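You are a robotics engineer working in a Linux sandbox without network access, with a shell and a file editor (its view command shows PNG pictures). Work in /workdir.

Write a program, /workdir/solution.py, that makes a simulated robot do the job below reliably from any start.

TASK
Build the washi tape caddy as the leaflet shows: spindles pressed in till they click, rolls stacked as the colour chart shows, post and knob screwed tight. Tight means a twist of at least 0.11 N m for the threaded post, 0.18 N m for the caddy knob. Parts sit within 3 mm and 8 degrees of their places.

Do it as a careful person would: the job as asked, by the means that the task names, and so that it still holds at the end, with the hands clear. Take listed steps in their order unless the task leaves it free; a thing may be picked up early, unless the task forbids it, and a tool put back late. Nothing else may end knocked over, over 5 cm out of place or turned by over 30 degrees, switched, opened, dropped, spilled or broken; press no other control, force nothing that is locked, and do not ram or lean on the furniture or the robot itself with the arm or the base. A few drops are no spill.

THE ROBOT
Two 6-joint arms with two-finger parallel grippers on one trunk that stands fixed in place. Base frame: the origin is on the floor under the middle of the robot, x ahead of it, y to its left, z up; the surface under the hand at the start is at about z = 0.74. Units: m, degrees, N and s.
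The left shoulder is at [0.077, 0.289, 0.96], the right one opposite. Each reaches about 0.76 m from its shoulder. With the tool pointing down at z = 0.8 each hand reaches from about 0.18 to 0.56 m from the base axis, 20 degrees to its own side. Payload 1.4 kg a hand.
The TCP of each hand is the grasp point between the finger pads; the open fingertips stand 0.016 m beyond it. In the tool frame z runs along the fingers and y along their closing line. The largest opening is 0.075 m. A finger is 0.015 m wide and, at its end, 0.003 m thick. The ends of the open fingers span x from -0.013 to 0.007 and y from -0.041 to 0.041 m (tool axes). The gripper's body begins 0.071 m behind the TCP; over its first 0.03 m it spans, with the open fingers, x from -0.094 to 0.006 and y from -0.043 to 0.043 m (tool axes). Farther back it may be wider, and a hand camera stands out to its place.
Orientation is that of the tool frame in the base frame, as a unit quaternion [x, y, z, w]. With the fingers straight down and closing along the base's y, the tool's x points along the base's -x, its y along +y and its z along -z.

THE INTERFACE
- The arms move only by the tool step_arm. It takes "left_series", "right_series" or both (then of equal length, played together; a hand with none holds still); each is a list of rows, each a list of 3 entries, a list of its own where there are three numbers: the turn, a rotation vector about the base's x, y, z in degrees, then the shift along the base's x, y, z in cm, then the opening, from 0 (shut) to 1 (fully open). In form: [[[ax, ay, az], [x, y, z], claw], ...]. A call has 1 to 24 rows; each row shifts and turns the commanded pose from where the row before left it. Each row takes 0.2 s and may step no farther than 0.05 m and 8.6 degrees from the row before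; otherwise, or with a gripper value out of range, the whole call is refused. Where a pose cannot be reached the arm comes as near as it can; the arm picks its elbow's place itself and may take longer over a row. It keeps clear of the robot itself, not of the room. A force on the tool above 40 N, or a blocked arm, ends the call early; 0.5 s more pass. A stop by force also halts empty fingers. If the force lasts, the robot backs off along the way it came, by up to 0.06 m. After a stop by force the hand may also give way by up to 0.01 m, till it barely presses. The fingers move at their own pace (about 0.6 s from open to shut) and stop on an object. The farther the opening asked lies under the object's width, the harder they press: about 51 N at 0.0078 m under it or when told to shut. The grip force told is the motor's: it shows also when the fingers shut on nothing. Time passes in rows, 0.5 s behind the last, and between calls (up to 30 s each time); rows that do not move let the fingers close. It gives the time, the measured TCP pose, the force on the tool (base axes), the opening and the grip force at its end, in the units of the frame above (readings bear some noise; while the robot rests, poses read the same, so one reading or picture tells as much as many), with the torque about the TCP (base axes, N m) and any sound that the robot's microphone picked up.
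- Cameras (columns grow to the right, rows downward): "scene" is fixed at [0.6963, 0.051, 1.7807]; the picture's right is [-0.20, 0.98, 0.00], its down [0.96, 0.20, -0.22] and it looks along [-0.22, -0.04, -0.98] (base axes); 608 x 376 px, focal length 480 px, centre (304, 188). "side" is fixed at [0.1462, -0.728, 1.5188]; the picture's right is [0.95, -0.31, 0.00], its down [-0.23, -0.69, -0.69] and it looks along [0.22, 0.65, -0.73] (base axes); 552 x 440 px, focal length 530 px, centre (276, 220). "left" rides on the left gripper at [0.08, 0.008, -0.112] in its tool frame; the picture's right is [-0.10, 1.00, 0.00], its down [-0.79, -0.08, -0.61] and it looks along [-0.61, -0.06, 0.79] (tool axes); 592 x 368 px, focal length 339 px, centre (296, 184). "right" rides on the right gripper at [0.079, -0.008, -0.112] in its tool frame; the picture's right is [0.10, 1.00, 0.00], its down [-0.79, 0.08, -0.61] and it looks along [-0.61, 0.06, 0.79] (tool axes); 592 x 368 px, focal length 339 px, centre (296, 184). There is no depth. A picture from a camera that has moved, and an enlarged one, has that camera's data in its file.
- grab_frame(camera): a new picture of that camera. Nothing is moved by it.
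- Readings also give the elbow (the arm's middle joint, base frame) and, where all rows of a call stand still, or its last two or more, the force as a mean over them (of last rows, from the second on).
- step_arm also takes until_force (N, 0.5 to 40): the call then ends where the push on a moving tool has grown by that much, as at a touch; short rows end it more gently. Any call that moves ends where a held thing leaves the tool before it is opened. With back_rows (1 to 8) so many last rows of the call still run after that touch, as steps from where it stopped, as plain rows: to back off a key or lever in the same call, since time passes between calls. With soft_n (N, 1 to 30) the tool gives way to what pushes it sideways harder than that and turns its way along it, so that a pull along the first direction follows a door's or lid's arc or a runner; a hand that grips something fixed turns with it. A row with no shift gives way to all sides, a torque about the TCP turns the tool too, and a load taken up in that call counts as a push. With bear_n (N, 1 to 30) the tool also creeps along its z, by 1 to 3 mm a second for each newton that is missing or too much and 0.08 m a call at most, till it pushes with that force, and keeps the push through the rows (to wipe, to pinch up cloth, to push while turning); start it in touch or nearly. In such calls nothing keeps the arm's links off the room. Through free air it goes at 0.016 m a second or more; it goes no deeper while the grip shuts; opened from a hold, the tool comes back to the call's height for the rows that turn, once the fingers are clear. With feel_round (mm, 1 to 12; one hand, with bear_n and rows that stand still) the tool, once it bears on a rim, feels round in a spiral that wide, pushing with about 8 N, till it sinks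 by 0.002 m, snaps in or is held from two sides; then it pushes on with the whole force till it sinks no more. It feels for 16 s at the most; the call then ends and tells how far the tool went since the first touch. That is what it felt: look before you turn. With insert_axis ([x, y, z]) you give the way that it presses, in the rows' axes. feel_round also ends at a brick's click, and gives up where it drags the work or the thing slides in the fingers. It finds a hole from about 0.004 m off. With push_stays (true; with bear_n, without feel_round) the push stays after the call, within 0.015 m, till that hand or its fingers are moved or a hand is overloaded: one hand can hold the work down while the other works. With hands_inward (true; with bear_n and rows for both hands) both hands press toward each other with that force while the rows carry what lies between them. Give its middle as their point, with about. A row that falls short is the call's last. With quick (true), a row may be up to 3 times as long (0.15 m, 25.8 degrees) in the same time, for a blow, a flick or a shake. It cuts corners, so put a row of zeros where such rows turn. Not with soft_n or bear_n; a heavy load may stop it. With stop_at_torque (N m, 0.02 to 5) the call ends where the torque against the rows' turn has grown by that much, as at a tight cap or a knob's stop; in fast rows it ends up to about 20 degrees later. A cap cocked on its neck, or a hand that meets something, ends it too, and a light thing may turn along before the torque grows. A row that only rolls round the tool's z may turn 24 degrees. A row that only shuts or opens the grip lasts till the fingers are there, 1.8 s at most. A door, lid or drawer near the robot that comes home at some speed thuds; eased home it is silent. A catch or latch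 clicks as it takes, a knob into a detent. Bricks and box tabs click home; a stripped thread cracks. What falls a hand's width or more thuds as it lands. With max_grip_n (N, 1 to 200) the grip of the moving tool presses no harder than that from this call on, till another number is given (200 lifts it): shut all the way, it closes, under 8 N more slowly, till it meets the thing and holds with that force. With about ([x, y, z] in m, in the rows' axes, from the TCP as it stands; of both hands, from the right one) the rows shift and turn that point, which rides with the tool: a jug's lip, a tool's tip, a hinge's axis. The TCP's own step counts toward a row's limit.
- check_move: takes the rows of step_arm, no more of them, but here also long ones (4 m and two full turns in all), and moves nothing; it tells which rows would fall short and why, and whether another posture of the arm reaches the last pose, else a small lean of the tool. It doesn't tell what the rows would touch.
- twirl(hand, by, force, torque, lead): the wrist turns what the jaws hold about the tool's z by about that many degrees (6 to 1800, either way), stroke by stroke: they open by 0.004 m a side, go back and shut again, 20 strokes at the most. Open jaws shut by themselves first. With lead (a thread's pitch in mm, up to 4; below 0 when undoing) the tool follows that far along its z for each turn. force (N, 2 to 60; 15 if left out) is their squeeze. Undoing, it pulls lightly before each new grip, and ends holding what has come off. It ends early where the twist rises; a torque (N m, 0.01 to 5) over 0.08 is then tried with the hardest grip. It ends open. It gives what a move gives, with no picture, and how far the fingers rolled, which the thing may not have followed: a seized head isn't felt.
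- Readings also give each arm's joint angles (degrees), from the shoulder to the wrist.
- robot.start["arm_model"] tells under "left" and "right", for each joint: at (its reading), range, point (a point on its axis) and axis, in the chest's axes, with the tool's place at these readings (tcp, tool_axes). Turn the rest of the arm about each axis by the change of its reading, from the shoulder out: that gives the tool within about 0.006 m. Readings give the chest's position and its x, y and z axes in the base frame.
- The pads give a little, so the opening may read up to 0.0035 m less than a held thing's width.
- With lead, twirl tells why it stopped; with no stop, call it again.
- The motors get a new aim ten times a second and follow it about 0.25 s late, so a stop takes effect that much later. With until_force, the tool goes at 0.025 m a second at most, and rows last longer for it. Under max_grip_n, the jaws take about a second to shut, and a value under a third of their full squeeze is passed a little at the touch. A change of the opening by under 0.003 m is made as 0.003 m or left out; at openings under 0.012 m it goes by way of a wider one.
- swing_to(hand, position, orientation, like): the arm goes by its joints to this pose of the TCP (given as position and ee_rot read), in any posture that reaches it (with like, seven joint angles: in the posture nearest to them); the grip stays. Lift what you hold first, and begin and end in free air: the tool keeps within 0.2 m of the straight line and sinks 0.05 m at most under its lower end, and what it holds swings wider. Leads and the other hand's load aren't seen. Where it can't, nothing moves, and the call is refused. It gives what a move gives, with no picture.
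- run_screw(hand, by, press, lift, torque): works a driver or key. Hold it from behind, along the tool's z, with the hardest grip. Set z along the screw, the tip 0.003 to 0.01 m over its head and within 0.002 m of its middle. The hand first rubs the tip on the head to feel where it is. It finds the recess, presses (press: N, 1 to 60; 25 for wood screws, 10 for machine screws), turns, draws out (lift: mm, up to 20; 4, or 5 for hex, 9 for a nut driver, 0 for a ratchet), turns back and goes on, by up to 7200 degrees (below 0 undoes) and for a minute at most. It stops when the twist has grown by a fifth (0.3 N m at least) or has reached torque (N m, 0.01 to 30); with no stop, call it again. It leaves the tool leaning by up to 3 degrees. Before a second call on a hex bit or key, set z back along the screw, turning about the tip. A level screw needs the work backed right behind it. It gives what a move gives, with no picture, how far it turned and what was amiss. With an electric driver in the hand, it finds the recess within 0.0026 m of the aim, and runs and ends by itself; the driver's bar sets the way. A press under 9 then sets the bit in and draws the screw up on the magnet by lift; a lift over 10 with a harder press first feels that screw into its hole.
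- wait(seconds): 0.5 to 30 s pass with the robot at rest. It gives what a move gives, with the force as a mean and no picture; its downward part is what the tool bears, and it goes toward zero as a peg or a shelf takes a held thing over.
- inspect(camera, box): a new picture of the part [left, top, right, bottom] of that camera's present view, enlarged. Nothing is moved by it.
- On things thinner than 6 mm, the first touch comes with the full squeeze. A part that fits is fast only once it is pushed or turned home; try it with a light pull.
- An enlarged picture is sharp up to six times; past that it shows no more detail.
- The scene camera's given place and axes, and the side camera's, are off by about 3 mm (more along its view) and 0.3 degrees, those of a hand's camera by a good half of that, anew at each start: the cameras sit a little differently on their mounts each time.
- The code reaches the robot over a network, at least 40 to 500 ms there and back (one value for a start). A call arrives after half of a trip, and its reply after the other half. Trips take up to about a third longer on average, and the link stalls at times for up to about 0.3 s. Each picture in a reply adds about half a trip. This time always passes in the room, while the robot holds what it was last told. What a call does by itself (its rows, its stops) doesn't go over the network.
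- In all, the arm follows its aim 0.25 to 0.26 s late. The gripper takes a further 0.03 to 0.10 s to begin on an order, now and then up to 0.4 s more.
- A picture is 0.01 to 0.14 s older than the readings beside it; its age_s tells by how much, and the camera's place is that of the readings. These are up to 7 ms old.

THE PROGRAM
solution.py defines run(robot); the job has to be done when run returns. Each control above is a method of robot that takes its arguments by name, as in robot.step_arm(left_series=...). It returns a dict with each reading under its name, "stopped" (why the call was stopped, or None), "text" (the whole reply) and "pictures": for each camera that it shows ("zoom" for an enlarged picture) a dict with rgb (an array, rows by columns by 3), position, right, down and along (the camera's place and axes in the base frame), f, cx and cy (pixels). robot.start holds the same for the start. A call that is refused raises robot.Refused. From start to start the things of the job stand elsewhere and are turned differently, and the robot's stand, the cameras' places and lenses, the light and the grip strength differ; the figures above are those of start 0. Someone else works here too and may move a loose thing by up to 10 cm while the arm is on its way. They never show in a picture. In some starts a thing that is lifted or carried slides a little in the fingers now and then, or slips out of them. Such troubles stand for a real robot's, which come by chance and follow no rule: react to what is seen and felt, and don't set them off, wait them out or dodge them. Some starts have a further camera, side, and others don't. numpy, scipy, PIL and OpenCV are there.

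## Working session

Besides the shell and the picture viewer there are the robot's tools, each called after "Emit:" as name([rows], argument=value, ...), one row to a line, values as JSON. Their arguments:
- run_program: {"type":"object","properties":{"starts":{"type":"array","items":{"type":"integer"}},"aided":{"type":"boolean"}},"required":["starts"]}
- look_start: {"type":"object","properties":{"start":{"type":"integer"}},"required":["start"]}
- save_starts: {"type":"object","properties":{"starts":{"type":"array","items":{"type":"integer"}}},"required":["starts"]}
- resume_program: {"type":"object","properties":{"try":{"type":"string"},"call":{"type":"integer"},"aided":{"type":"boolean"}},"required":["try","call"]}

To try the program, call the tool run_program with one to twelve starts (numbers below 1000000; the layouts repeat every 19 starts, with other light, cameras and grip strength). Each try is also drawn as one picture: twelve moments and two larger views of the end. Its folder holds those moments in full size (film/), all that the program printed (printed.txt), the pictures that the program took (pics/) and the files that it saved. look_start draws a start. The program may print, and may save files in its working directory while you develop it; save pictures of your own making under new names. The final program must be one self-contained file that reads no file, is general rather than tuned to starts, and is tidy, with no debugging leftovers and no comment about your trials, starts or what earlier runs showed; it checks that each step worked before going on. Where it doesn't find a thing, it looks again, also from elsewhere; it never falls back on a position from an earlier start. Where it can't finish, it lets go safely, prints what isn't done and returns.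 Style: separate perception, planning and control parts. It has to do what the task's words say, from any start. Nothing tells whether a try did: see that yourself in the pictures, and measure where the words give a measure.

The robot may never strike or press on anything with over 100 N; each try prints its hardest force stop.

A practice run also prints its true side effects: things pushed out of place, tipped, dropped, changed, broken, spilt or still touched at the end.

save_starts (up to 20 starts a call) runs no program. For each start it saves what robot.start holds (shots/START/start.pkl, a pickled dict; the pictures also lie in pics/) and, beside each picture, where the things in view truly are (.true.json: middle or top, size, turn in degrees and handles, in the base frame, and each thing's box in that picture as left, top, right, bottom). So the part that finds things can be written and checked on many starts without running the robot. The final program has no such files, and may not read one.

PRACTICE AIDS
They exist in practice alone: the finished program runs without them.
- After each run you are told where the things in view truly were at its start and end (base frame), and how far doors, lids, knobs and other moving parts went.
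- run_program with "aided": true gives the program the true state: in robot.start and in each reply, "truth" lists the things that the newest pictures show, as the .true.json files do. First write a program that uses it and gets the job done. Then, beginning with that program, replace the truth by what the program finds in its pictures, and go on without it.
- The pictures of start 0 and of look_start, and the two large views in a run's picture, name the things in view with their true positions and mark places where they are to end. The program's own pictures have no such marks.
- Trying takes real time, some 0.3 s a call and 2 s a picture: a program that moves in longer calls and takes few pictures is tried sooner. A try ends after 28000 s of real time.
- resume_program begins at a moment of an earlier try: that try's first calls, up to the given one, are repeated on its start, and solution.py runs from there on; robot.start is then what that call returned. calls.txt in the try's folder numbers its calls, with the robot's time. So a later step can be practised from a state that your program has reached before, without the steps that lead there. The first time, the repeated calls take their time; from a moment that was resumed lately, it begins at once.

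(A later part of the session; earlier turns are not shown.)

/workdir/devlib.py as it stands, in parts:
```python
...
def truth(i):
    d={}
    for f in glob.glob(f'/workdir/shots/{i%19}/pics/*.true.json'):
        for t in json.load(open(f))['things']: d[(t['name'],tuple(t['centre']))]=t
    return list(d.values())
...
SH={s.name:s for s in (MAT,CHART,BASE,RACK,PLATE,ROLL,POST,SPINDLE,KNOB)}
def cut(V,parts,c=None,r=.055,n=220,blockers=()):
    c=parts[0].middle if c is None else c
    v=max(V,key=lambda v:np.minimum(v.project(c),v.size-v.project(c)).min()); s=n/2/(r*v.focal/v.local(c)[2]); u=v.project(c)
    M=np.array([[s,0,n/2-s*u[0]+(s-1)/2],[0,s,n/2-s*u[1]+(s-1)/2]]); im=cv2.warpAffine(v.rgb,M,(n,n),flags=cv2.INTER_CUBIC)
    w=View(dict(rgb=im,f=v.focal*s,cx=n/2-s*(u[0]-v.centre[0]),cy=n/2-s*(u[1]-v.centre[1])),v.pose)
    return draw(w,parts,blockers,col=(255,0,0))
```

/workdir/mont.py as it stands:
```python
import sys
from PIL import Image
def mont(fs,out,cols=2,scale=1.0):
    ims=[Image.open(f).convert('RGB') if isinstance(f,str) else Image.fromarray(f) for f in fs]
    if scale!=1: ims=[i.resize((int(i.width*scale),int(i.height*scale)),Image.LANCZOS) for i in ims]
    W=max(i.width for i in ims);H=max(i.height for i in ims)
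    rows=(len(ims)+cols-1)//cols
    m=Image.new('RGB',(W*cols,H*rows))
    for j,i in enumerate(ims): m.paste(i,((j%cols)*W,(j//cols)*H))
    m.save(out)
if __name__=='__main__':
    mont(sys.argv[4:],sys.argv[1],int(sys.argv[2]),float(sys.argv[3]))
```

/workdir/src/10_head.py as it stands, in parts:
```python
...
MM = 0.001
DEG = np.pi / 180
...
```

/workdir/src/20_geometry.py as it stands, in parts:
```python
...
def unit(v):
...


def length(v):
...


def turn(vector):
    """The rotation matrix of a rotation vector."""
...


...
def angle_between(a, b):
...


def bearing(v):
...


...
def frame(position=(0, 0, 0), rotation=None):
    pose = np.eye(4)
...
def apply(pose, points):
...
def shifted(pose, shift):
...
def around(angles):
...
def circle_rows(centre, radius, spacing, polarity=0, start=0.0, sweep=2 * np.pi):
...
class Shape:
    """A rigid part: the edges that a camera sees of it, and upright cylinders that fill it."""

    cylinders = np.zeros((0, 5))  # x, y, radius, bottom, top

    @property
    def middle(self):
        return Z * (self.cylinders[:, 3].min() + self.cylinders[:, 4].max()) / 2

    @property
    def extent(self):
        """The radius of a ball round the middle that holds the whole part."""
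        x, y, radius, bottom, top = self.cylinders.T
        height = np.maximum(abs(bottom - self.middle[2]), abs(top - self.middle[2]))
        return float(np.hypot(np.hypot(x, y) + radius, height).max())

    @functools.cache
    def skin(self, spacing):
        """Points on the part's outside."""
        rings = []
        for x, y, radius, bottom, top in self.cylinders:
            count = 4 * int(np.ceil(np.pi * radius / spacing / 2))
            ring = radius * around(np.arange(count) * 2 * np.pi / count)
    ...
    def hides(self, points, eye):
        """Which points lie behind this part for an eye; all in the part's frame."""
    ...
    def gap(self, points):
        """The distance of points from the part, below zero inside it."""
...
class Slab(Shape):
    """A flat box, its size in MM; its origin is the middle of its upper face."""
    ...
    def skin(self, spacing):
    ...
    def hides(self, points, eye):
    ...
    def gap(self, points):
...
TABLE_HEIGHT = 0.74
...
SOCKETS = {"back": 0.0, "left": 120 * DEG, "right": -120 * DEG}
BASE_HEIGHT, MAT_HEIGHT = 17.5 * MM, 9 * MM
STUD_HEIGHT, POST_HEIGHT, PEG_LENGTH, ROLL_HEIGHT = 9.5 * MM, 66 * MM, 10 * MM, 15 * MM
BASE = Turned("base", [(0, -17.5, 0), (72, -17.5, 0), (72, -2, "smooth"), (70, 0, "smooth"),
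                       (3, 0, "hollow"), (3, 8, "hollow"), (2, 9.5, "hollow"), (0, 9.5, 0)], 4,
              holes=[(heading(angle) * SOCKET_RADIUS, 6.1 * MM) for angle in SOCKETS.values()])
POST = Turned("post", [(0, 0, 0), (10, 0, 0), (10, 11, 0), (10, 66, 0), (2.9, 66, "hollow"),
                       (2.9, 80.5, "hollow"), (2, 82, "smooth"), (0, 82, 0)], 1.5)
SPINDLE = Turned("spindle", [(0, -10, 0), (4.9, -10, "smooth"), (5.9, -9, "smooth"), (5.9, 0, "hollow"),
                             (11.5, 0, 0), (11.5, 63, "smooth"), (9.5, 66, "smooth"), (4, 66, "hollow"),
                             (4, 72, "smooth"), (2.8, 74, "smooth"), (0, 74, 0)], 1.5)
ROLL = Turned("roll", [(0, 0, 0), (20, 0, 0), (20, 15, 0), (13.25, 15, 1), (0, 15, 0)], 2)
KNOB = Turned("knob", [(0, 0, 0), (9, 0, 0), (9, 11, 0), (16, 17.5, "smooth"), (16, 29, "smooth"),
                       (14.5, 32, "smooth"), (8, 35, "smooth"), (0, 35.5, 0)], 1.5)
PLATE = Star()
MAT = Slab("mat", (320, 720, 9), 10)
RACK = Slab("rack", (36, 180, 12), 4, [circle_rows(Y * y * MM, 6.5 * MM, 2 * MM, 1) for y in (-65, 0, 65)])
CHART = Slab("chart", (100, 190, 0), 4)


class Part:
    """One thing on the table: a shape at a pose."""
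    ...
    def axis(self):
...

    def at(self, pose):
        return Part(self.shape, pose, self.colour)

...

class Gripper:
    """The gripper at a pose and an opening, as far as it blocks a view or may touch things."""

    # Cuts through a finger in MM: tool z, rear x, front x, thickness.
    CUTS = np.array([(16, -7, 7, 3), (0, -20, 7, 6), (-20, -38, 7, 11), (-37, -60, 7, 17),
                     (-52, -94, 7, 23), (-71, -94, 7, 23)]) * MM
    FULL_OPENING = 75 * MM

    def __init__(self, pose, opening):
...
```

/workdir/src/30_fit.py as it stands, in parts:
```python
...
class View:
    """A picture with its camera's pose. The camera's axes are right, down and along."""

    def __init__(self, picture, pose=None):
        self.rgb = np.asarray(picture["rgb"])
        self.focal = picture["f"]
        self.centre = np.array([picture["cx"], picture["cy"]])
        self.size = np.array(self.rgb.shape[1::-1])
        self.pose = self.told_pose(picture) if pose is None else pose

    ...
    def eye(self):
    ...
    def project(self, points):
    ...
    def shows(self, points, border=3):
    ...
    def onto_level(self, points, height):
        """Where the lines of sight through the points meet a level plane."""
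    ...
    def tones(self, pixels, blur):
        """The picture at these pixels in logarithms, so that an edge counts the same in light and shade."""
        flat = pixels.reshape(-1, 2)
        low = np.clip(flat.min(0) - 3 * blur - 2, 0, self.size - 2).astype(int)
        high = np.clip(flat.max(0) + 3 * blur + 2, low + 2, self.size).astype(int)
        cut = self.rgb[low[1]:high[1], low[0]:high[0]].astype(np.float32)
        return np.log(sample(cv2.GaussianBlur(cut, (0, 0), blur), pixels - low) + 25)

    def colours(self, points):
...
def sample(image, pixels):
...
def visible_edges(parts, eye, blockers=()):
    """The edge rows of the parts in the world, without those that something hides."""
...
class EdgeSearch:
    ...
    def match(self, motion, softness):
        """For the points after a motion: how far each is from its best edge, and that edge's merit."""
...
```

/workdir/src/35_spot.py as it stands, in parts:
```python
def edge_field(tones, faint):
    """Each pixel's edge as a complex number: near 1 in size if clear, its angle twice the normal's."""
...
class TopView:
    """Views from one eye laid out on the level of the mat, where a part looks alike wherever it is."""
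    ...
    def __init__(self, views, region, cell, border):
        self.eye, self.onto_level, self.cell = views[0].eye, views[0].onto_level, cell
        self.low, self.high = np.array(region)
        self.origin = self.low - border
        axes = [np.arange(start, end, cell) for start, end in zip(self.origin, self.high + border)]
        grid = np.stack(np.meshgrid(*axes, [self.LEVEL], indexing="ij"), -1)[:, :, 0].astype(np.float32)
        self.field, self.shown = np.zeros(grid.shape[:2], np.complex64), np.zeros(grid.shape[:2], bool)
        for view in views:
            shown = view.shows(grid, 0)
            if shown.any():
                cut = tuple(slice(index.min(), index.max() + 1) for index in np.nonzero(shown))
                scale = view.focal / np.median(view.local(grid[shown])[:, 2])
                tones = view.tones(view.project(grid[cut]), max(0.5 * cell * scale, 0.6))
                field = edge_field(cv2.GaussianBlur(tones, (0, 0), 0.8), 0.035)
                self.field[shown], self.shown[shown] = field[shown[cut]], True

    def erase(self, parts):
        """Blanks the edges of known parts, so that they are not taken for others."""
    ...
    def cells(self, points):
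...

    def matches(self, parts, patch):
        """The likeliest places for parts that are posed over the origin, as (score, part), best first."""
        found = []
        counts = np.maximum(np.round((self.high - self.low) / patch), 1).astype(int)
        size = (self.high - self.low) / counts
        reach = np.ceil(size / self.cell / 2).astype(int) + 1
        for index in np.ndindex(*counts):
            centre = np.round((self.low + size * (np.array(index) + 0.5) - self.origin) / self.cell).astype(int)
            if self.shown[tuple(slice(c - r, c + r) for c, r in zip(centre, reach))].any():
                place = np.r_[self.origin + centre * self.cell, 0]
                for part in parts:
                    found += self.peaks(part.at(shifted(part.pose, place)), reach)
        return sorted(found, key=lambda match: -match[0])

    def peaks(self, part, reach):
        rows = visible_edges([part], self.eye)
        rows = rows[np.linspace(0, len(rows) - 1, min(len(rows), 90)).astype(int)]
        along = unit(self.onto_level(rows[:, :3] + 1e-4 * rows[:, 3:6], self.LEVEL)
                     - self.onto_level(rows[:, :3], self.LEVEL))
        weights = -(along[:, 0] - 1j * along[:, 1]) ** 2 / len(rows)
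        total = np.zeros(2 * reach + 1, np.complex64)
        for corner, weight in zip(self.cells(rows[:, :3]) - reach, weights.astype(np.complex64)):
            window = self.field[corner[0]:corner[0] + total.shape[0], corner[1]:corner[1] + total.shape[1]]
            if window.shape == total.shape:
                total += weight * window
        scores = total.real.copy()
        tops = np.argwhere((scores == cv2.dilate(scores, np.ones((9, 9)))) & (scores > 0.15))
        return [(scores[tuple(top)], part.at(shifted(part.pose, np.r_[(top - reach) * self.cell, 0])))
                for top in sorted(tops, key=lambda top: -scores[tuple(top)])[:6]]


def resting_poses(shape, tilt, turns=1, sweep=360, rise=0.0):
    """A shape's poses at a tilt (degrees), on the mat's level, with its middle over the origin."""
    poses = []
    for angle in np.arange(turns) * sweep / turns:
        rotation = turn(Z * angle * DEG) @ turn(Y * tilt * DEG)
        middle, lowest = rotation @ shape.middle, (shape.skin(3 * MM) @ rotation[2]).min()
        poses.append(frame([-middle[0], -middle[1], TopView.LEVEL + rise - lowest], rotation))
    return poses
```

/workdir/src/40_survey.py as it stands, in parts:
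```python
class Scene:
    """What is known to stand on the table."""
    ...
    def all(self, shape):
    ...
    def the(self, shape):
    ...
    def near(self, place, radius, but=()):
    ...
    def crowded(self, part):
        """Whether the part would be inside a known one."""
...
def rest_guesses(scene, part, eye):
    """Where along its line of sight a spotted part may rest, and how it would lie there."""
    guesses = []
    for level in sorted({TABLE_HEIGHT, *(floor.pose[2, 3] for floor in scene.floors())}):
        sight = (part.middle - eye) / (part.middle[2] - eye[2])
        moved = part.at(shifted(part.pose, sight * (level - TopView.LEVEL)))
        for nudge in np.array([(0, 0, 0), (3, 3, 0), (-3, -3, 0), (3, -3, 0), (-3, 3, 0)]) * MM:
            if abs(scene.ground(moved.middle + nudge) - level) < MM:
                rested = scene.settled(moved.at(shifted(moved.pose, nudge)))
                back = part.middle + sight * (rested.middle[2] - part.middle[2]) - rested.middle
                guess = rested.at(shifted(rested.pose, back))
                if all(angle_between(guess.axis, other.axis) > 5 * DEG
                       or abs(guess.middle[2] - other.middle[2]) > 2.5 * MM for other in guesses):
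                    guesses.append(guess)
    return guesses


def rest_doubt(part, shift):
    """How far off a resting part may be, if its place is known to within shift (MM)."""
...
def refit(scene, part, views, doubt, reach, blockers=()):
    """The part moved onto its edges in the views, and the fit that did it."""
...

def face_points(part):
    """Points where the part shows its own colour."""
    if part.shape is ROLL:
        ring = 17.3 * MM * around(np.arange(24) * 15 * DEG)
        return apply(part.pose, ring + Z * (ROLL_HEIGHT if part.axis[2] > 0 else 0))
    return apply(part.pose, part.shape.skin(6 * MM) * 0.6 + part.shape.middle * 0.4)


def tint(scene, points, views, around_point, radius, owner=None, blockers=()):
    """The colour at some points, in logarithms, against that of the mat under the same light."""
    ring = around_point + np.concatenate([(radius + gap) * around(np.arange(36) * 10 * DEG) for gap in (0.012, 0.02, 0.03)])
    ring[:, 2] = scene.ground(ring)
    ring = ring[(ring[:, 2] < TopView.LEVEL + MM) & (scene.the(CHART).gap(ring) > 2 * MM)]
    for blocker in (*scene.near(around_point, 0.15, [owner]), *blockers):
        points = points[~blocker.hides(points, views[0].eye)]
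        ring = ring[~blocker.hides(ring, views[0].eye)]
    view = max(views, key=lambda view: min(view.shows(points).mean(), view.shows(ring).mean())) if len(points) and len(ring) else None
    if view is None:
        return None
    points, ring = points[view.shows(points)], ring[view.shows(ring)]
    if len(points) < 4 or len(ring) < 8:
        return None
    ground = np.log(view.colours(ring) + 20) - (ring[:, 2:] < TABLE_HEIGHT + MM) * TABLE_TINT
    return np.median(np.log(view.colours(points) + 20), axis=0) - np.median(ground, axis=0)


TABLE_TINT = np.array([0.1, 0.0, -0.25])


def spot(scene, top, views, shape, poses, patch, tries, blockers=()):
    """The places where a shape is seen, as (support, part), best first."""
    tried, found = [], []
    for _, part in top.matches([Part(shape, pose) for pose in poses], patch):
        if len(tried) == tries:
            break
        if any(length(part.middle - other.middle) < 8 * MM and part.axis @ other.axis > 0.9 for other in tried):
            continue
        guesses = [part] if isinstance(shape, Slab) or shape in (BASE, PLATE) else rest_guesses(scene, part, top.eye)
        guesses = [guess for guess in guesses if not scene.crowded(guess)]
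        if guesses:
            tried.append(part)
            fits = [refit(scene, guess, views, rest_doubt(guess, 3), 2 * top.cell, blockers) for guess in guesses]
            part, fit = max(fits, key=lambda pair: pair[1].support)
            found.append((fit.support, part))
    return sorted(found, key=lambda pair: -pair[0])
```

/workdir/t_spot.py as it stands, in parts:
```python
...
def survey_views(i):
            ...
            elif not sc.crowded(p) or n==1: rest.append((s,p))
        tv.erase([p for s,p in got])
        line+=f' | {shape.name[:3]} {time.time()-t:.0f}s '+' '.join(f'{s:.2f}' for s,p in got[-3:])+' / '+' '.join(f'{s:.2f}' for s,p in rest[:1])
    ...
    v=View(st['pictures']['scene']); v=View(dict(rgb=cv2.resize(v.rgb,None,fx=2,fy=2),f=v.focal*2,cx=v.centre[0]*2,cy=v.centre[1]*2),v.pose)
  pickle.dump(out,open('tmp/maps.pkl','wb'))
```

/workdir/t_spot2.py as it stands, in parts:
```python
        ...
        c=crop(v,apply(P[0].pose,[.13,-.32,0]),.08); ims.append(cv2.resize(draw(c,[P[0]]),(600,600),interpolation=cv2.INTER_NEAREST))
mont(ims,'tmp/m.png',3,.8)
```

```bash
cd /workdir && python3 - <<'E'
s=open('src/30_fit.py').read()
s=s.replace('''        """The picture at these pixels in logarithms, so that an edge counts the same in light and shade."""
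''','''        """The picture at these pixels in logarithms, so that an edge counts the same in light and shade.

        Hue is stressed over brightness: pale wood differs from the mat mostly in hue.
        """
''')
s=s.replace('''        return np.log(sample(cv2.GaussianBlur(cut, (0, 0), blur), pixels - low) + 25)
''','''        logs = np.log(sample(cv2.GaussianBlur(cut, (0, 0), blur), pixels - low) + 25)
        return cv2.transform(logs, self.HUE_STRESS * np.eye(3) + (1 - self.HUE_STRESS) / 3)
''')
s=s.replace('''    def __init__(self, picture, pose=None):''','''    HUE_STRESS = 2.5

    def __init__(self, picture, pose=None):''')
open('src/30_fit.py','w').write(s)
s=open('src/20_geometry.py').read()
s=s.replace('''CHART = Slab("chart", (100, 190, 0), 4)
''','''CHART = Slab("chart", (100, 190, 0), 4)
LEAFLET = Slab("leaflet", (330, 480, 6), 10)
BENCH = Slab("robot's bench", (240, 870, 54), 10)
''')
open('src/20_geometry.py','w').write(s)
s=open('src/35_spot.py').read()
s=s.replace('''        self.field, self.shown = np.zeros(grid.shape[:2], np.complex64), np.zeros(grid.shape[:2], bool)
''','''        self.grid, self.hues = grid, np.zeros(grid.shape[:2] + (2,), np.float32)
        self.field, self.shown = np.zeros(grid.shape[:2], np.complex64), np.zeros(grid.shape[:2], bool)
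''')
s=s.replace('''                field = edge_field(cv2.GaussianBlur(tones, (0, 0), 0.8), 0.035)
                self.field[shown], self.shown[shown] = field[shown[cut]], True
''','''                tones = cv2.GaussianBlur(tones, (0, 0), 0.8)
                self.field[shown], self.shown[shown] = edge_field(tones, 0.04)[shown[cut]], True
                self.hues[shown] = -np.diff(tones[shown[cut]]) / view.HUE_STRESS

    def blank(self, blockers):
        """Leaves out what lies behind these things."""
        coarse = self.grid[::4, ::4].reshape(-1, 3).astype(float)
        hidden = np.any([blocker.hides(coarse, self.eye) for blocker in blockers], axis=0)
        hidden = cv2.resize(hidden.reshape(self.grid[::4, ::4].shape[:2]).astype(np.uint8), None, fx=4, fy=4)
        self.shown &= hidden[:self.shown.shape[0], :self.shown.shape[1]] == 0
        self.field *= self.shown

    def paleness(self, mat):
        """How much each cell has the hue of pale wood, judged against the hue of the mat."""
        coarse = (slice(None, None, 4),) * 2
        on_mat = self.shown[coarse] & (mat.gap(self.grid[coarse].reshape(-1, 3)) < MM).reshape(self.shown[coarse].shape)
        neutral = np.median(self.hues[coarse][on_mat if on_mat.sum() > 50 else self.shown[coarse]], axis=0)
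        misses = (self.hues - neutral - np.float32([0.10, 0.19])) / np.float32([0.07, 0.15])
        return 1 / (1 + (misses ** 2).sum(2) ** 2)
''')
a=s.index('    def matches('); b=s.index('def resting_poses')
s=s[:a]+'''    def matches(self, parts, patch, likeness=None):
        """The likeliest places for parts that are posed over the origin, as (score, part), best first.

        likeness tells how well each cell's colour suits the parts.
        """
        found = []
        counts = np.maximum(np.round((self.high - self.low) / patch), 1).astype(int)
        size = (self.high - self.low) / counts
        reach = np.ceil(size / self.cell / 2).astype(int) + 1
        for index in np.ndindex(*counts):
            centre = np.round((self.low + size * (np.array(index) + 0.5) - self.origin) / self.cell).astype(int)
            if self.shown[tuple(slice(c - r, c + r) for c, r in zip(centre, reach))].any():
                place = np.r_[self.origin + centre * self.cell, self.LEVEL]
                for part in parts:
                    shift = self.onto_level(place, part.middle[2]) - part.middle
                    found += self.peaks(part.at(shifted(part.pose, shift)), place, reach, likeness)
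        return sorted(found, key=lambda match: -match[0])

    def swept(self, layer, points, weights, reach):
        """The weighted sum of a layer under the points, for every shift of them within reach."""
        total = np.zeros(2 * reach + 1, layer.dtype)
        for (row, column), weight in zip(self.cells(points) - reach, weights.astype(layer.dtype)):
            window = layer[row:row + total.shape[0], column:column + total.shape[1]]
            if window.shape == total.shape:
                total += weight * window
        return total.real / len(points)

    def peaks(self, part, place, reach, likeness):
        rows = thinned(visible_edges([part], self.eye), 90)
        along = unit(self.onto_level(rows[:, :3] + 1e-4 * rows[:, 3:6], self.LEVEL)
                     - self.onto_level(rows[:, :3], self.LEVEL))
        scores = self.swept(self.field, rows[:, :3], -(along[:, 0] - 1j * along[:, 1]) ** 2, reach)
        if likeness is not None:
            face = thinned(part.face, 23)
            scores *= self.swept(likeness, face, np.ones(len(face)), reach)
        tops = np.argwhere((scores == cv2.dilate(scores, np.ones((9, 9)))) & (scores > 0.1))
        found = []
        for top in sorted(tops, key=lambda top: -scores[tuple(top)])[:6]:
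            middle = self.onto_level(place + np.r_[(top - reach) * self.cell, 0], part.middle[2])
            found.append((scores[tuple(top)], part.at(shifted(part.pose, middle - part.middle))))
        return found


def thinned(rows, count):
    return rows[np.linspace(0, len(rows) - 1, min(len(rows), count)).astype(int)]


'''+s[b:]
open('src/35_spot.py','w').write(s)
s=open('src/20_geometry.py').read()
s=s.replace('''    def at(self, pose):
''','''    @property
    def face(self):
        """Points where the part shows its own colour."""
        if self.shape is ROLL:
            ring = 17.3 * MM * around(np.arange(24) * 15 * DEG)
            return apply(self.pose, ring + Z * (ROLL_HEIGHT if self.axis[2] > 0 else 0))
        return apply(self.pose, self.shape.skin(6 * MM) * 0.7 + self.shape.middle * 0.3)

    def at(self, pose):
''')
open('src/20_geometry.py','w').write(s)
s=open('src/40_survey.py').read()
a=s.index('def face_points'); b=s.index('def tint')
s=s[:a]+s[b:]
a=s.index('def spot(')
s=s[:a]+'''def spot(scene, top, views, shape, poses, patch, tries, blockers=()):
    """The places where a shape is seen, as (merit, part), best first."""
    tried, found = [], []
    likeness = top.paleness(scene.the(MAT)) if shape in (SPINDLE, KNOB) else None
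    for score, part in top.matches([Part(shape, pose) for pose in poses], patch, likeness):
        if len(tried) == tries:
            break
        if any(length(part.middle - other.middle) < 15 * MM and part.axis @ other.axis > 0.7 for other in tried):
            continue
        guesses = [part] if isinstance(shape, Slab) or shape in (BASE, PLATE) else rest_guesses(scene, part, top.eye)
        guesses = [guess for guess in guesses if not scene.crowded(guess)]
        if guesses:
            tried.append(part)
            fits = [refit(scene, guess, views, rest_doubt(guess, 3), 2 * top.cell, blockers) for guess in guesses]
            part, fit = max(fits, key=lambda pair: pair[1].support)
            found.append(((fit.support + score) / 2, part))
    return sorted(found, key=lambda pair: -pair[0])


def leaflet_behind(mat):
    """The leaflet leans back from a line just behind the mat."""
    back = mat.pose[:3, 0] * np.sign(mat.pose[0, 0])
    rotation = turn(Z * bearing(back)) @ turn(Y * -61 * DEG)
    foot = np.r_[(mat.pose[:3, 3] + back * (MAT.size[0] / 2 + 0.03))[:2], TABLE_HEIGHT]
    return Part(LEAFLET, frame(foot + rotation[:, 0] * LEAFLET.size[0] / 2, rotation))


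'''
s=s.replace('TABLE_TINT = np.array([0.1, 0.0, -0.25])','TABLE_TINT = np.array([0.02, -0.06, -0.18])')
open('src/40_survey.py','w').write(s)
s=open('t_spot.py').read()
s=s.replace("        tv.erase([p for s,p in got])","        tv.erase([p for s,p in got]); tc.erase([p for s,p in got if shape is not MAT])\n        if shape is MAT: [T.blank([leaflet_behind(sc.the(MAT)),Part(BENCH,frame([.05,0,.87]))]) for T in (tv,tc)]")
s=s.replace(".06,6)",".1,6)").replace(".12,18)",".2,18)").replace(".1,8)",".2,8)")
open('t_spot.py','w').write(s)
E
python3 t_spot.py; cat > t_show.py <<'E'
from t_spot import *
M=pickle.load(open('tmp/maps.pkl','rb')); ims=[]
for i in range(10):
    st,V,log=survey_views(i)
    for n,p in M[i]:
        if n in('spindle','knob'): ims.append(cut(V,[Part(SH[n],p)],n=160))
    P={n:p for n,p in M[i]}; print(i,[(n,((P[n]-P['base'])[:2,3]*1000).round()) for n in('mat','chart','rack','plate','post')])
mont(ims,'tmp/m.png',8)
E
python3 t_show.py
```

```text
0 1.1 | mat 1s 0.87 / 0.69 | cha 0s 0.82 / 0.50 | bas 1s 0.93 / 0.26 | rac 0s 0.74 / 0.52 | pla 1s 0.87 / 0.35 | rol 1s 0.88 0.87 0.81 / 0.35 | pos 0s 0.83 / 0.53 | spi 3s 0.73 0.52 0.49 / 0.32 | kno 0s 0.47 / 0.26
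1 1.2 | mat 1s 0.89 / 0.61 | cha 0s 0.72 / 0.50 | bas 1s 0.93 / 0.29 | rac 1s 0.74 / 0.50 | pla 1s 0.75 / 0.26 | rol 1s 0.90 0.88 0.87 / 0.47 | pos 0s 0.71 / 0.38 | spi 4s 0.77 0.69 0.58 / 0.34 | kno 1s 0.69 / 0.22
2 1.0 | mat 1s 0.85 / 0.61 | cha 0s 0.74 / 0.45 | bas 1s 0.94 / 0.28 | rac 0s 0.80 / 0.51 | pla 1s 0.89 / 0.36 | rol 1s 0.90 0.88 0.87 / 0.38 | pos 0s 0.90 / 0.56 | spi 4s 0.72 0.70 0.59 / 0.31 | kno 0s 0.69 / 0.21
3 1.4 | mat 1s 0.88 / 0.65 | cha 0s 0.76 / 0.48 | bas 1s 0.91 / 0.26 | rac 0s 0.77 / 0.45 | pla 1s 0.83 / 0.32 | rol 1s 0.80 0.79 0.74 / 0.43 | pos 0s 0.90 / 0.47 | spi 4s 0.77 0.69 0.66 / 0.29 | kno 0s 0.74 / 0.21
4 1.5 | mat 1s 0.67 / 0.39 | cha 0s 0.86 / 0.49 | bas 1s 0.84 / 0.30 | rac 1s 0.71 / 0.57 | pla 1s 0.85 / 0.26 | rol 1s 0.90 0.69 0.68 / 0.39 | pos 0s 0.79 / 0.56 | spi 4s 0.74 0.73 0.69 / 0.33 | kno 0s 0.72 / 0.22
5 1.2 | mat 1s 0.84 / 0.65 | cha 0s 0.74 / 0.48 | bas 1s 0.94 / 0.29 | rac 1s 0.70 / 0.44 | pla 1s 0.86 / 0.27 | rol 1s 0.90 0.87 0.85 / 0.52 | pos 0s 0.74 / 0.56 | spi 3s 0.74 0.72 0.35 / 0.33 | kno 0s 0.82 / 0.43
6 1.5 | mat 1s 0.79 / 0.48 | cha 0s 0.73 / 0.47 | bas 1s 0.93 / 0.29 | rac 0s 0.70 / 0.46 | pla 1s 0.87 / 0.28 | rol 1s 0.90 0.88 0.88 / 0.46 | pos 0s 0.69 / 0.48 | spi 3s 0.76 0.70 0.67 / 0.33 | kno 1s 0.89 / 0.23
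7 0.9 | mat 1s 0.79 / 0.58 | cha 0s 0.73 / 0.46 | bas 1s 0.95 / 0.27 | rac 0s 0.82 / 0.50 | pla 1s 0.90 / 0.36 | rol 1s 0.91 0.86 0.82 / 0.44 | pos 0s 0.90 / 0.42 | spi 3s 0.70 0.63 0.56 / 0.37 | kno 0s 0.69 / 0.27
8 1.1 | mat 1s 0.75 / 0.64 | cha 0s 0.77 / 0.51 | bas 1s 0.95 / 0.28 | rac 0s 0.83 / 0.50 | pla 1s 0.89 / 0.34 | rol 1s 0.86 0.85 0.78 / 0.38 | pos 0s 0.88 / 0.42 | spi 4s 0.77 0.71 0.65 / 0.29 | kno 0s 0.48 / 0.29
9 1.0 | mat 1s 0.74 / 0.47 | cha 0s 0.80 / 0.52 | bas 1s 0.86 / 0.27 | rac 0s 0.81 / 0.56 | pla 1s 0.90 / 0.31 | rol 1s 0.84 0.81 0.74 / 0.33 | pos 0s 0.89 / 0.38 | spi 4s 0.72 0.39 0.37 / 0.36 | kno 0s 0.63 / 0.20
0 [('mat', array([-30.,  -0.])), ('chart', array([-132.,    0.])), ('rack', array([ 70., 205.])), ('plate', array([  38., -250.])), ('post', array([  70., -135.]))]
1 [('mat', array([-30.,  -1.])), ('chart', array([-131.,   -1.])), ('rack', array([ 70., 205.])), ('plate', array([  39., -250.])), ('post', array([  71., -135.]))]
2 [('mat', array([-30.,   1.])), ('chart', array([-132.,    0.])), ('rack', array([ 71., 206.])), ('plate', array([  38., -250.])), ('post', array([  70., -135.]))]
3 [('mat', array([-31.,   1.])), ('chart', array([-132.,    0.])), ('rack', array([ 70., 206.])), ('plate', array([  38., -250.])), ('post', array([  70., -135.]))]
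4 [('mat', array([-31.,   4.])), ('chart', array([-132.,   -0.])), ('rack', array([ 69., 204.])), ('plate', array([  38., -249.])), ('post', array([  70., -134.]))]
5 [('mat', array([-30.,   1.])), ('chart', array([-132.,    0.])), ('rack', array([ 70., 206.])), ('plate', array([  39., -251.])), ('post', array([  71., -135.]))]
6 [('mat', array([-30.,   0.])), ('chart', array([-131.,   -1.])), ('rack', array([ 69., 205.])), ('plate', array([  39., -250.])), ('post', array([  71., -135.]))]
7 [('mat', array([-30.,  -0.])), ('chart', array([-131.,   -0.])), ('rack', array([ 69., 205.])), ('plate', array([  39., -250.])), ('post', array([  71., -135.]))]
8 [('mat', array([-30.,  -3.])), ('chart', array([-133.,    0.])), ('rack', array([ 69., 206.])), ('plate', array([  40., -252.])), ('post', array([  71., -136.]))]
9 [('mat', array([-30.,   1.])), ('chart', array([-132.,   -1.])), ('rack', array([ 71., 203.])), ('plate', array([  38., -251.])), ('post', array([  70., -136.]))]
```

View /workdir/tmp/m.png

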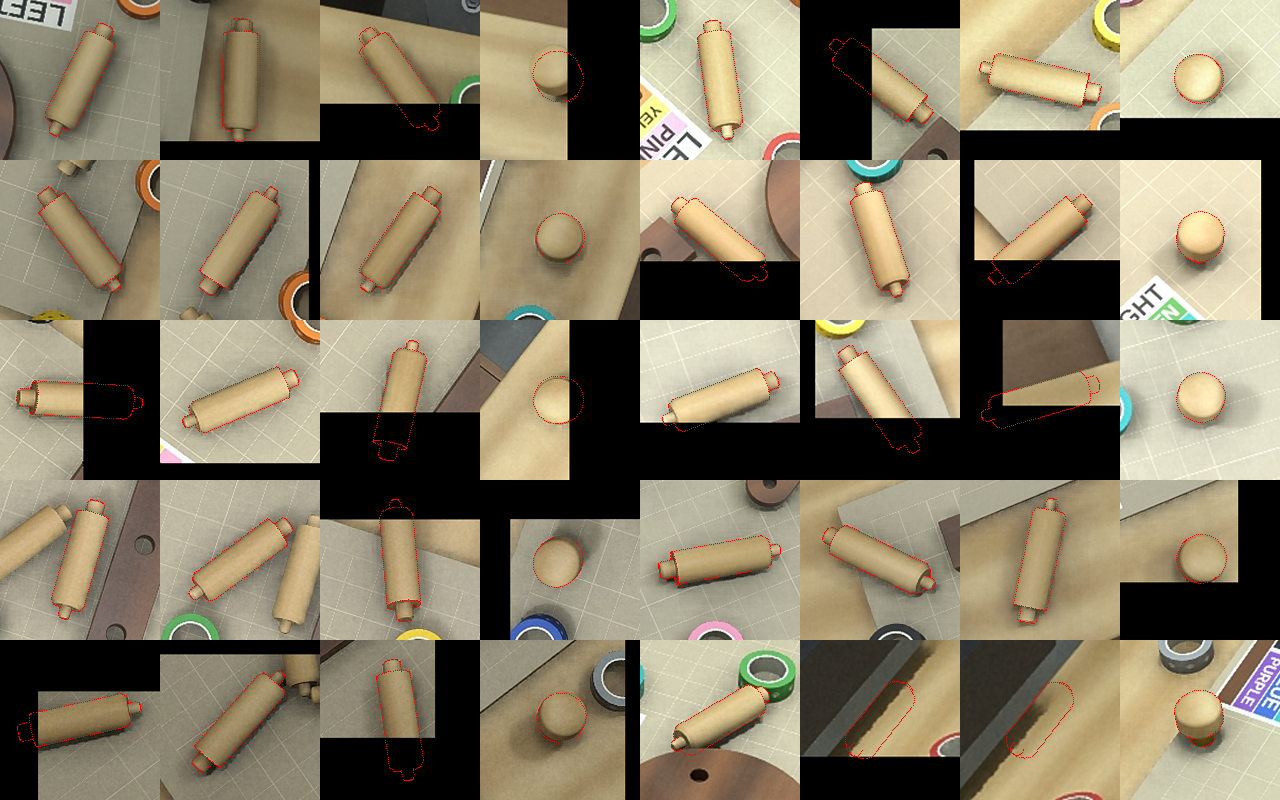

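```bash
cd /workdir && python3 - <<'E'
from t_spot import *
M=pickle.load(open('tmp/maps.pkl','rb')); acc=[]
for i in range(10):
    st,V,log=survey_views(i); P={n:p for n,p in M[i]}['chart']
    if P[0,0]<0: P=P@frame(rotation=turn(Z*np.pi))
    g=np.stack(np.meshgrid(np.arange(55,-55,-.2)*MM,np.arange(100,-100,-.2)*MM,[0],indexing='ij'),-1)[:,:,0]; W=apply(P,g); im=np.zeros(W.shape,np.uint8)
    for v in V: m=v.shows(W,0); im[m]=sample(v.rgb,v.project(W))[m]
    acc.append(im)
im=np.median(acc,0).astype(np.uint8)
for k in range(0,1000,50): im[:6,k]=(255,0,0)
for k in range(25,550,50): im[k,:8]=(255,0,0)
print('spread over starts',np.std([a[::5,::5]/a.mean() for a in acc],0).mean())
Image.fromarray(im).save('tmp/m.png')
E
```

```text
spread over starts 0.15480493051829736
```

View /workdir/tmp/m.png

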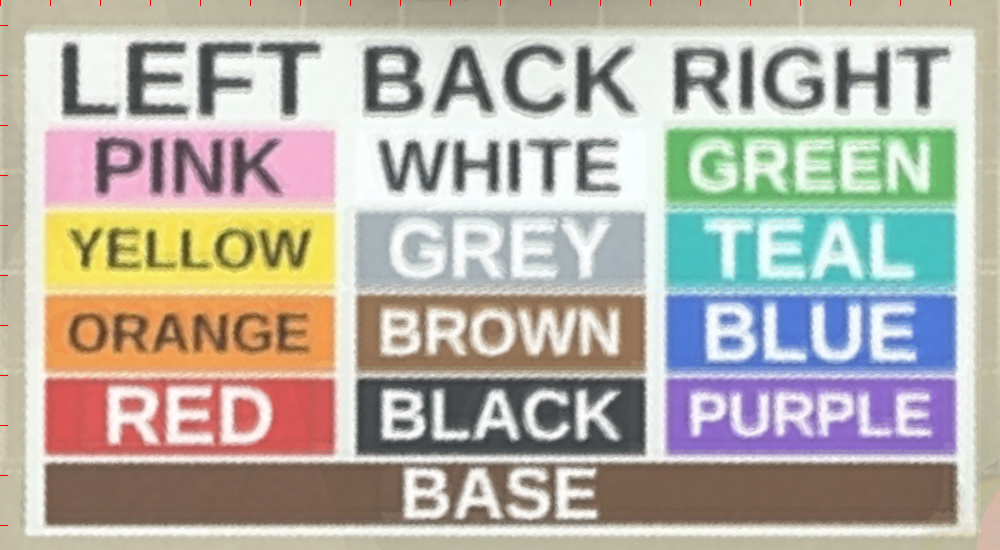

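```bash
cd /workdir && python3 - <<'E'
s=open('src/35_spot.py').read()
s=s.replace('''        scores = self.swept(self.field, rows[:, :3], -(along[:, 0] - 1j * along[:, 1]) ** 2, reach)
''','''        weights = -(along[:, 0] - 1j * along[:, 1]) ** 2
        spots = self.onto_level(rows[:, :3], self.LEVEL)[:, :2]
        spots -= spots.mean(0)
        one_side = spots @ np.linalg.svd(spots, full_matrices=False)[2][1] > 0
        halves = [self.swept(self.field, rows[side, :3], weights[side], reach) for side in (one_side, ~one_side)]
        scores = (halves[0] + halves[1] + 2 * np.minimum(*halves)) / 4
''')
open('src/35_spot.py','w').write(s)
s=open('src/40_survey.py').read()
a=s.index('def tint(')
s=s[:a]
s=s.replace('''    guesses = []
    for level in sorted(''','''    if isinstance(part.shape, Slab) or part.shape is BASE:
        return [part]
    if part.shape is SPINDLE and part.axis[2] > 0.9:
        holes = [apply(rack.pose, hole) for rack in scene.all(RACK) for hole in RACK_HOLES]
        return [part.at(frame(hole)) for hole in holes if length(hole - part.pose[:3, 3]) < 8 * MM]
    if part.shape is PLATE:
        return [part]
    guesses = []
    for level in sorted(''')
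s+='''def tint(scene, part, points, views, blockers=()):
    """The colour at some points of a part, in logarithms, against the mat's in the same light."""
    ring = part.middle + np.concatenate([(part.shape.extent * share + 12 * MM) * around(np.arange(36) * 10 * DEG)
                                         for share in (1.0, 1.25, 1.5)])
    ring[:, 2] = scene.ground(ring)
    ring = ring[(ring[:, 2] < TopView.LEVEL + MM) & (scene.the(CHART).gap(ring) > 2 * MM)]
    for blocker in (*scene.near(part.middle, 0.2, [part, scene.the(MAT)]), *blockers):
        points, ring = (spots[~blocker.hides(spots, views[0].eye)] for spots in (points, ring))
    tints = []
    for view in views:
        own, ground = points[view.shows(points)], ring[view.shows(ring)]
        if len(own) > 2 and len(ground) > 5:
            light = np.log(view.colours(ground) + 20) - (ground[:, 2:] < TABLE_HEIGHT + MM) * TABLE_TINT
            tints.extend(np.log(view.colours(own) + 20) - np.median(light, axis=0))
    return np.median(tints, axis=0) if tints else None


TABLE_TINT = np.array([0.02, -0.06, -0.18])
TINTS = {"black": (-0.92, -0.87, -0.78), "brown": (-0.21, -0.44, -0.65), "grey": (-0.11, -0.05, 0.0),
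         "white": (0.26, 0.28, 0.30), "red": (0.09, -0.68, -0.66), "orange": (0.22, -0.20, -0.77),
         "yellow": (0.24, 0.18, -0.69), "pink": (0.23, -0.05, 0.12), "purple": (-0.24, -0.52, 0.12),
         "blue": (-0.74, -0.41, 0.12), "teal": (-0.84, 0.03, 0.08), "green": (-0.58, -0.01, -0.49)}


def name_colours(tints, names):
    """Gives each tint a different one of the names; None where none is near enough."""
    misses = np.linalg.norm(np.array(tints)[:, None] - np.array([TINTS[name] for name in names]), axis=2)
    named = [None] * len(tints)
    for row, column in zip(*linear_sum_assignment(np.minimum(misses, 0.8) ** 2)):
        if misses[row, column] < 0.55:
            named[row] = names[column]
    return named


def read_chart(scene, views, blockers=()):
    """The colours of each stack from the bottom up, or None if the chart can't be read."""
    chart = scene.the(CHART)
    ends = np.array([(x, y, 0) for x in (-4, -2, 0, 2, 4) for y in (-27.2, -26.2, 26.2, 27.2)]) * MM
    cells = [(name, np.array([x, y, 0]) * MM) for name, y in (("back", 0), ("left", 62), ("right", -62))
             for x in (-28.2, -11.6, 5.0, 21.6)]
    for pose in (chart.pose, chart.pose @ frame(rotation=turn(Z * np.pi))):
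        tints = [tint(scene, chart, apply(pose, centre + ends), views, blockers) for _, centre in cells]
        if all(cell is not None for cell in tints):
            names = name_colours(tints, list(TINTS))
            if None not in names:
                return {stack: [name for (owner, _), name in zip(cells, names) if owner == stack] for stack in SOCKETS}
    return None


def leaflet_behind(mat):
    """The leaflet leans back from a line just behind the mat."""
    back = mat.pose[:3, 0] * np.sign(mat.pose[0, 0])
    rotation = turn(Z * bearing(back)) @ turn(Y * -61 * DEG)
    foot = np.r_[(mat.pose[:3, 3] + back * (MAT.size[0] / 2 + 0.03))[:2], TABLE_HEIGHT]
    return Part(LEAFLET, frame(foot + rotation[:, 0] * LEAFLET.size[0] / 2, rotation))


class Search:
    """Looks through views from one eye for the parts that the scene still lacks."""

    WORKSPACE = ((0.15, -0.58), (0.82, 0.58))
    # Shape, how many there are, the least merit, and the ways that it lies: (tilt, turns, sweep, rise, patch).
    USUAL = [(MAT, 1, 0.45, [(0, 120, 180, -MAT_HEIGHT, 1.2)]),
             (CHART, 1, 0.55, [(0, 45, 180, 0, 1.2)]),
             (BASE, 1, 0.5, [(0, 12, 120, 0, 0.3)]),
             (RACK, 1, 0.58, [(0, 45, 180, 0, 1.2)]),
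             (PLATE, 1, 0.5, [(0, 20, 120, 8 * MM, 0.3)]),
             (ROLL, 12, 0.55, [(0, 1, 360, 0, 0.2)]),
             (SPINDLE, 3, 0.42, [(90, 45, 360, 0, 0.25), (0, 1, 360, 2 * MM, 0.1)]),
             (POST, 1, 0.58, [(0, 1, 360, 0, 0.1)]),
             (KNOB, 1, 0.4, [(0, 1, 360, 0, 0.2)])]
    FALLEN = [(PLATE, 1, 0.5, [(0, 20, 120, 0, 0.3), (0, 20, 120, -MAT_HEIGHT, 0.3)]),
              (ROLL, 12, 0.5, [(90, 18, 180, 0, 0.2)]),
              (POST, 1, 0.5, [(90, 45, 360, 0, 0.25)]),
              (KNOB, 1, 0.42, [(90, 24, 360, 0, 0.2), (180, 1, 360, 0, 0.2)])]

    def __init__(self, scene, views, blockers=(), region=WORKSPACE):
        self.scene, self.views, self.region = scene, views, region
        self.blockers = [ROBOT_BENCH, *blockers]
        self.nearness = float(np.clip(views[0].eye[2] - TABLE_HEIGHT, 0.3, 1.0))
        self.tops = {}

    def top(self, shape):
        coarse = isinstance(shape, Slab)
        if coarse not in self.tops:
            self.tops[coarse] = TopView(self.views, self.region, *((3 * MM, 0.42) if coarse else (1.5 * MM, 0.11)))
            self.tops[coarse].erase([part for part in self.scene.parts if not (coarse and part.shape is MAT)])
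        self.tops[coarse].blank(self.blockers + [leaflet_behind(mat) for mat in self.scene.all(MAT)])
        return self.tops[coarse]

    def run(self, wanted):
        for shape, count, least, ways in wanted:
            lacking = count - len(self.scene.all(shape))
            if lacking > 0 and (shape is MAT or self.scene.all(MAT)):
                found = [pair for way in ways for pair in self.spot(shape, way, lacking)]
                self.take(shape, [part for merit, part in sorted(found, key=lambda pair: -pair[0]) if merit > least], lacking)
                if DEBUG: print('   ', shape.name, ' '.join(f'{m:.2f}' for m, _ in sorted(found, key=lambda pair: -pair[0])[max(lacking-3,0):lacking+2]), end=';')

    def take(self, shape, candidates, lacking):
        taken = []
        for part in candidates:
            if len(taken) < lacking and not self.scene.crowded(part):
                taken.append(part)
                self.scene.parts.append(part)
        if shape is ROLL and taken:
            self.name_rolls(taken)
        for top in self.tops.values():
            top.erase([part for part in taken if part.shape is not MAT])

    def name_rolls(self, rolls):
        tints = {roll: tint(self.scene, roll, roll.face, self.views, self.blockers) for roll in rolls}
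        tints = {roll: value for roll, value in tints.items() if value is not None}
        free = [name for name in TINTS if all(roll.colour != name for roll in self.scene.all(ROLL))]
        for roll, name in zip(tints, name_colours(list(tints.values()), free) if tints else ()):
            roll.colour = name
        self.scene.parts = [part for part in self.scene.parts if part.shape is not ROLL or part.colour]

    def spot(self, shape, way, lacking):
        """The places where a shape is seen to lie in one way, as (merit, part)."""
        top, tried, found = self.top(shape), [], []
        likeness = top.paleness(self.scene.the(MAT)) if shape in (SPINDLE, KNOB) else None
        parts = [Part(shape, pose) for pose in resting_poses(shape, *way[:4])]
        for score, part in top.matches(parts, way[4] * self.nearness, likeness):
            if len(tried) == 3 + lacking + 2 * (shape is SPINDLE) * lacking:
                break
            if all(length(part.middle - other.middle) > 15 * MM or part.axis @ other.axis < 0.7 for other in tried):
                guesses = [guess for guess in rest_guesses(self.scene, part, top.eye) if not self.scene.crowded(guess)]
                fits = [refit(self.scene, guess, self.views, rest_doubt(guess, 3), 2 * top.cell, self.blockers)
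                        for guess in guesses]
                if fits:
                    tried.append(part)
                    part, fit = max(fits, key=lambda pair: pair[1].support)
                    found.append(((fit.support + score) / 2, part))
        return found


DEBUG = False
'''
open('src/40_survey.py','w').write(s)
s=open('src/20_geometry.py').read()
s=s.replace('''RACK = Slab("rack", (36, 180, 12), 4, [circle_rows(Y * y * MM, 6.5 * MM, 2 * MM, 1) for y in (-65, 0, 65)])''','''RACK_HOLES = np.outer([-65, 0, 65], Y) * MM
RACK = Slab("rack", (36, 180, 12), 4, [circle_rows(hole, 6.5 * MM, 2 * MM, 1) for hole in RACK_HOLES])''')
s=s.replace('''class Gripper:''','''ROBOT_BENCH = Part(BENCH, frame([0.05, 0, 0.87]))


class Gripper:''')
open('src/20_geometry.py','w').write(s)
E
cat > t_spot.py <<'E'
from devlib import *
import devlib
def survey_views(i):
    st,tiles,log=pickle.load(open(f'/workdir/runs/008_start{i}/log.pkl','rb'))
    return st,[View(t) for t in tiles.values()],log
def load_map(i):
    sc=Scene(); sc.parts=[Part(SH[n],p,c) for n,p,c in pickle.load(open('tmp/maps.pkl','rb'))[i]]; return sc
if __name__=='__main__':
  out={}; devlib.DEBUG=True
  for i in range(10):
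    st,V,log=survey_views(i); t=time.time(); sc=Scene(); print(i,end='')
    S=Search(sc,V); S.run(Search.USUAL); ch=read_chart(sc,V)
    T=[t for t in st['truth']+truth(i) if 'roll' in t['name']]; bad=[]
    for p in sc.all(ROLL):
        q=min(T,key=lambda t:length(t['centre']-p.middle))
        if not q['name'].startswith(p.colour) or abs(q['centre'][2]-p.middle[2])>.0021 or abs(angle_between(p.axis,Z)/DEG-q['tilt'])>6: bad.append((p.colour,q['name'],q['centre'][2],q['tilt'],p.middle,round(angle_between(p.axis,Z)/DEG)))
    print(f'\n   {time.time()-t:.0f}s',len(sc.parts),ch=={'back':['black','brown','grey','white'],'left':['red','orange','yellow','pink'],'right':['purple','blue','teal','green']} or ch,bad)
    out[i]=[(p.shape.name,p.pose,p.colour) for p in sc.parts]
  pickle.dump(out,open('tmp/maps.pkl','wb'))
E
python3 t_spot.py
```

```text
0    mat 0.84 0.70 0.68;    chart 0.80 0.62 0.57;    base 0.92 0.31 0.27;    rack 0.71 0.47 0.46;    plate 0.86 0.34 0.30;    roll 0.87 0.87 0.80 0.34 0.32;    spindle 0.72 0.56 0.51 0.51 0.45;    post 0.84 0.44 0.41;    knob 0.45 0.23 0.21;
   13s 22 True []
1    mat 0.86 0.58 0.56;    chart 0.71 0.47 0.45;    base 0.94 0.32 0.27;    rack 0.72 0.46 0.36;    plate 0.74 0.25 0.25;    roll 0.90 0.87 0.85 0.41 0.28;    spindle 0.78 0.67 0.58 0.53 0.49;    post 0.48 0.32 0.26;    knob 0.69 0.24 0.22;
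   12s 21 True []
2    mat 0.84 0.63 0.63;    chart 0.74 0.45 0.44;    base 0.95 0.28 0.25;    rack 0.80 0.36 0.34;    plate 0.89 0.35 0.26;    roll 0.87 0.87 0.86 0.36 0.36;    spindle 0.74 0.71 0.60 0.57 0.57;    post 0.87 0.51 0.40;    knob 0.46 0.20 0.17;
   13s 22 True []
3    mat 0.89 0.60 0.59;    chart 0.76 0.48 0.47;    base 0.90 0.27 0.24;    rack 0.76 0.42 0.35;    plate 0.84 0.30 0.21;    roll 0.80 0.76 0.73 0.40 0.26;    spindle 0.77 0.69 0.65 0.57 0.54;    post 0.89 0.39 0.31;    knob 0.73 0.18 0.14;
   13s 22 True []
4    mat 0.65 0.47 0.45;    chart 0.68 0.48 0.47;    base 0.84 0.29 0.28;    rack 0.70 0.46 0.40;    plate 0.85 0.30 0.26;    roll 0.89 0.66 0.65 0.38 0.33;    spindle 0.72 0.71 0.67 0.61 0.52;    post 0.76 0.61 0.56;    knob 0.70 0.18 0.17;
   12s 22 True [('black', 'black washi roll', 0.753, 17, array([0.4528, 0.4012, 0.7475]), 0), ('yellow', 'yellow washi roll', 0.754, 19, array([0.3152, 0.3984, 0.7475]), 0)]
5    mat 0.84 0.62 0.60;    chart 0.72 0.45 0.45;    base 0.94 0.24 0.24;    rack 0.66 0.39 0.37;    plate 0.85 0.31 0.25;    roll 0.89 0.84 0.83 0.42 0.27;    spindle 0.74 0.71 0.70 0.58 0.56;    post 0.75 0.49 0.39;    knob 0.82 0.19 0.17;
   12s 22 True []
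6    mat 0.77 0.50 0.49;    chart 0.71 0.47 0.46;    base 0.93 0.25 0.22;    rack 0.67 0.45 0.39;    plate 0.87 0.31 0.23;    roll 0.88 0.87 0.87 0.45 0.34;    spindle 0.75 0.68 0.65 0.57 0.51;    post 0.73 0.42 0.31;    knob 0.88 0.25 0.17;
   13s 22 True []
7    mat 0.77 0.56 0.55;    chart 0.73 0.49 0.46;    base 0.94 0.25 0.24;    rack 0.83 0.39 0.37;    plate 0.90 0.33 0.30;    roll 0.91 0.85 0.80 0.42 0.29;    spindle 0.70 0.63 0.61 0.53 0.51;    post 0.90 0.46 0.41;    knob 0.67 0.22 0.21;
   12s 22 True []
8    mat 0.76 0.57 0.57;    chart 0.76 0.53 0.45;    base 0.95 0.26 0.26;    rack 0.79 0.45 0.43;    plate 0.89 0.28 0.25;    roll 0.85 0.83 0.71 0.34 0.30;    spindle 0.75 0.64 0.56 0.56 0.54;    post 0.88 0.35 0.34;    knob 0.65 0.25 0.24;
   12s 22 True []
9    mat 0.72 0.48 0.46;    chart 0.80 0.59 0.37;    base 0.87 0.26 0.25;    rack 0.80 0.57 0.47;    plate 0.88 0.29 0.28;    roll 0.83 0.79 0.48 0.34 0.27;    spindle 0.69 0.57 0.43 0.36 0.36;    post 0.90 0.39 0.18;    knob 0.63 0.29 0.15;
   13s 20 None []
```

```bash
cd /workdir && python3 - <<'E'
from t_spot import *
ims=[]
st,V,log=survey_views(1); sc=load_map(1); b=sc.the(BASE)
p=Part(POST,frame(b.pose[:3,3]+[.0705,-.135,-.0175])); q,f=refit(sc,p,V,rest_doubt(p,3),3*MM); print(f.support); ims+=[cut(V,[q],n=300,r=.04)]
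S=Search(sc,V); print([(round(s,2),p.middle) for s,p in S.top(POST).matches([Part(POST,resting_poses(POST,0)[0])],.1)[:3]])
st,V,log=survey_views(4); sc=load_map(4); m=sc.the(MAT)
ims+=[cut(V,[m],c=apply(m.pose,[0.1,y,0]),n=300,r=.1) for y in(-.36,.36)]
st,V,log=survey_views(9); sc=load_map(9); ims+=[cut(V,sc.all(SPINDLE)+sc.all(ROLL),c=np.array(c),n=300,r=.1) for c in([.23,.26,.75],[.43,.4,.75])]
mont(ims,'tmp/m.png',5)
ends = np.array([(x, y, 0) for x in (-4, -2, 0, 2, 4) for y in (-27.2, -26.2, 26.2, 27.2)]) * MM
A=[]
for i in range(10):
    st,V,log=survey_views(i); sc=load_map(i); ch=sc.the(CHART); P=ch.pose if ch.pose[0,0]>0 else ch.pose@frame(rotation=turn(Z*np.pi))
    A.append([tint(sc,ch,apply(P,np.array([x,y,0])*MM+ends),V) for y in(0,62,-62) for x in (-28.2, -11.6, 5.0, 21.6)])
A=np.array(A); D=A-np.array(list(TINTS.values())); print(np.linalg.norm(D,axis=2).round(2))
E
```

```text
0.7884251756099485
[(np.float32(0.59), array([ 0.5612, -0.112 ,  0.79  ])), (np.float32(0.41), array([0.6324, 0.1963, 0.79  ])), (np.float32(0.39), array([ 0.6368, -0.096 ,  0.79  ]))]
[[0.15 0.13 0.15 0.23 0.06 0.11 0.09 0.15 0.12 0.17 0.11 0.14]
 [0.24 0.17 0.15 0.25 0.11 0.37 0.5  0.18 0.1  0.15 0.15 0.21]
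 [0.33 0.19 0.17 0.23 0.18 0.22 0.13 0.15 0.13 0.18 0.14 0.16]
 [0.31 0.19 0.15 0.17 0.16 0.29 0.34 0.19 0.14 0.17 0.12 0.14]
 [0.25 0.14 0.12 0.1  0.11 0.19 0.23 0.12 0.09 0.14 0.12 0.14]
 [0.16 0.14 0.15 0.26 0.06 0.27 0.38 0.16 0.07 0.1  0.12 0.18]
 [0.2  0.14 0.11 0.08 0.1  0.16 0.18 0.12 0.08 0.14 0.09 0.15]
 [0.31 0.17 0.13 0.16 0.15 0.18 0.1  0.14 0.1  0.15 0.1  0.14]
 [0.28 0.16 0.16 0.22 0.15 0.16 0.11 0.14 0.13 0.19 0.13 0.16]
 [1.41 0.51 0.12 0.12 0.51 0.55 0.42 0.1  0.06 0.13 0.09 0.09]]
```

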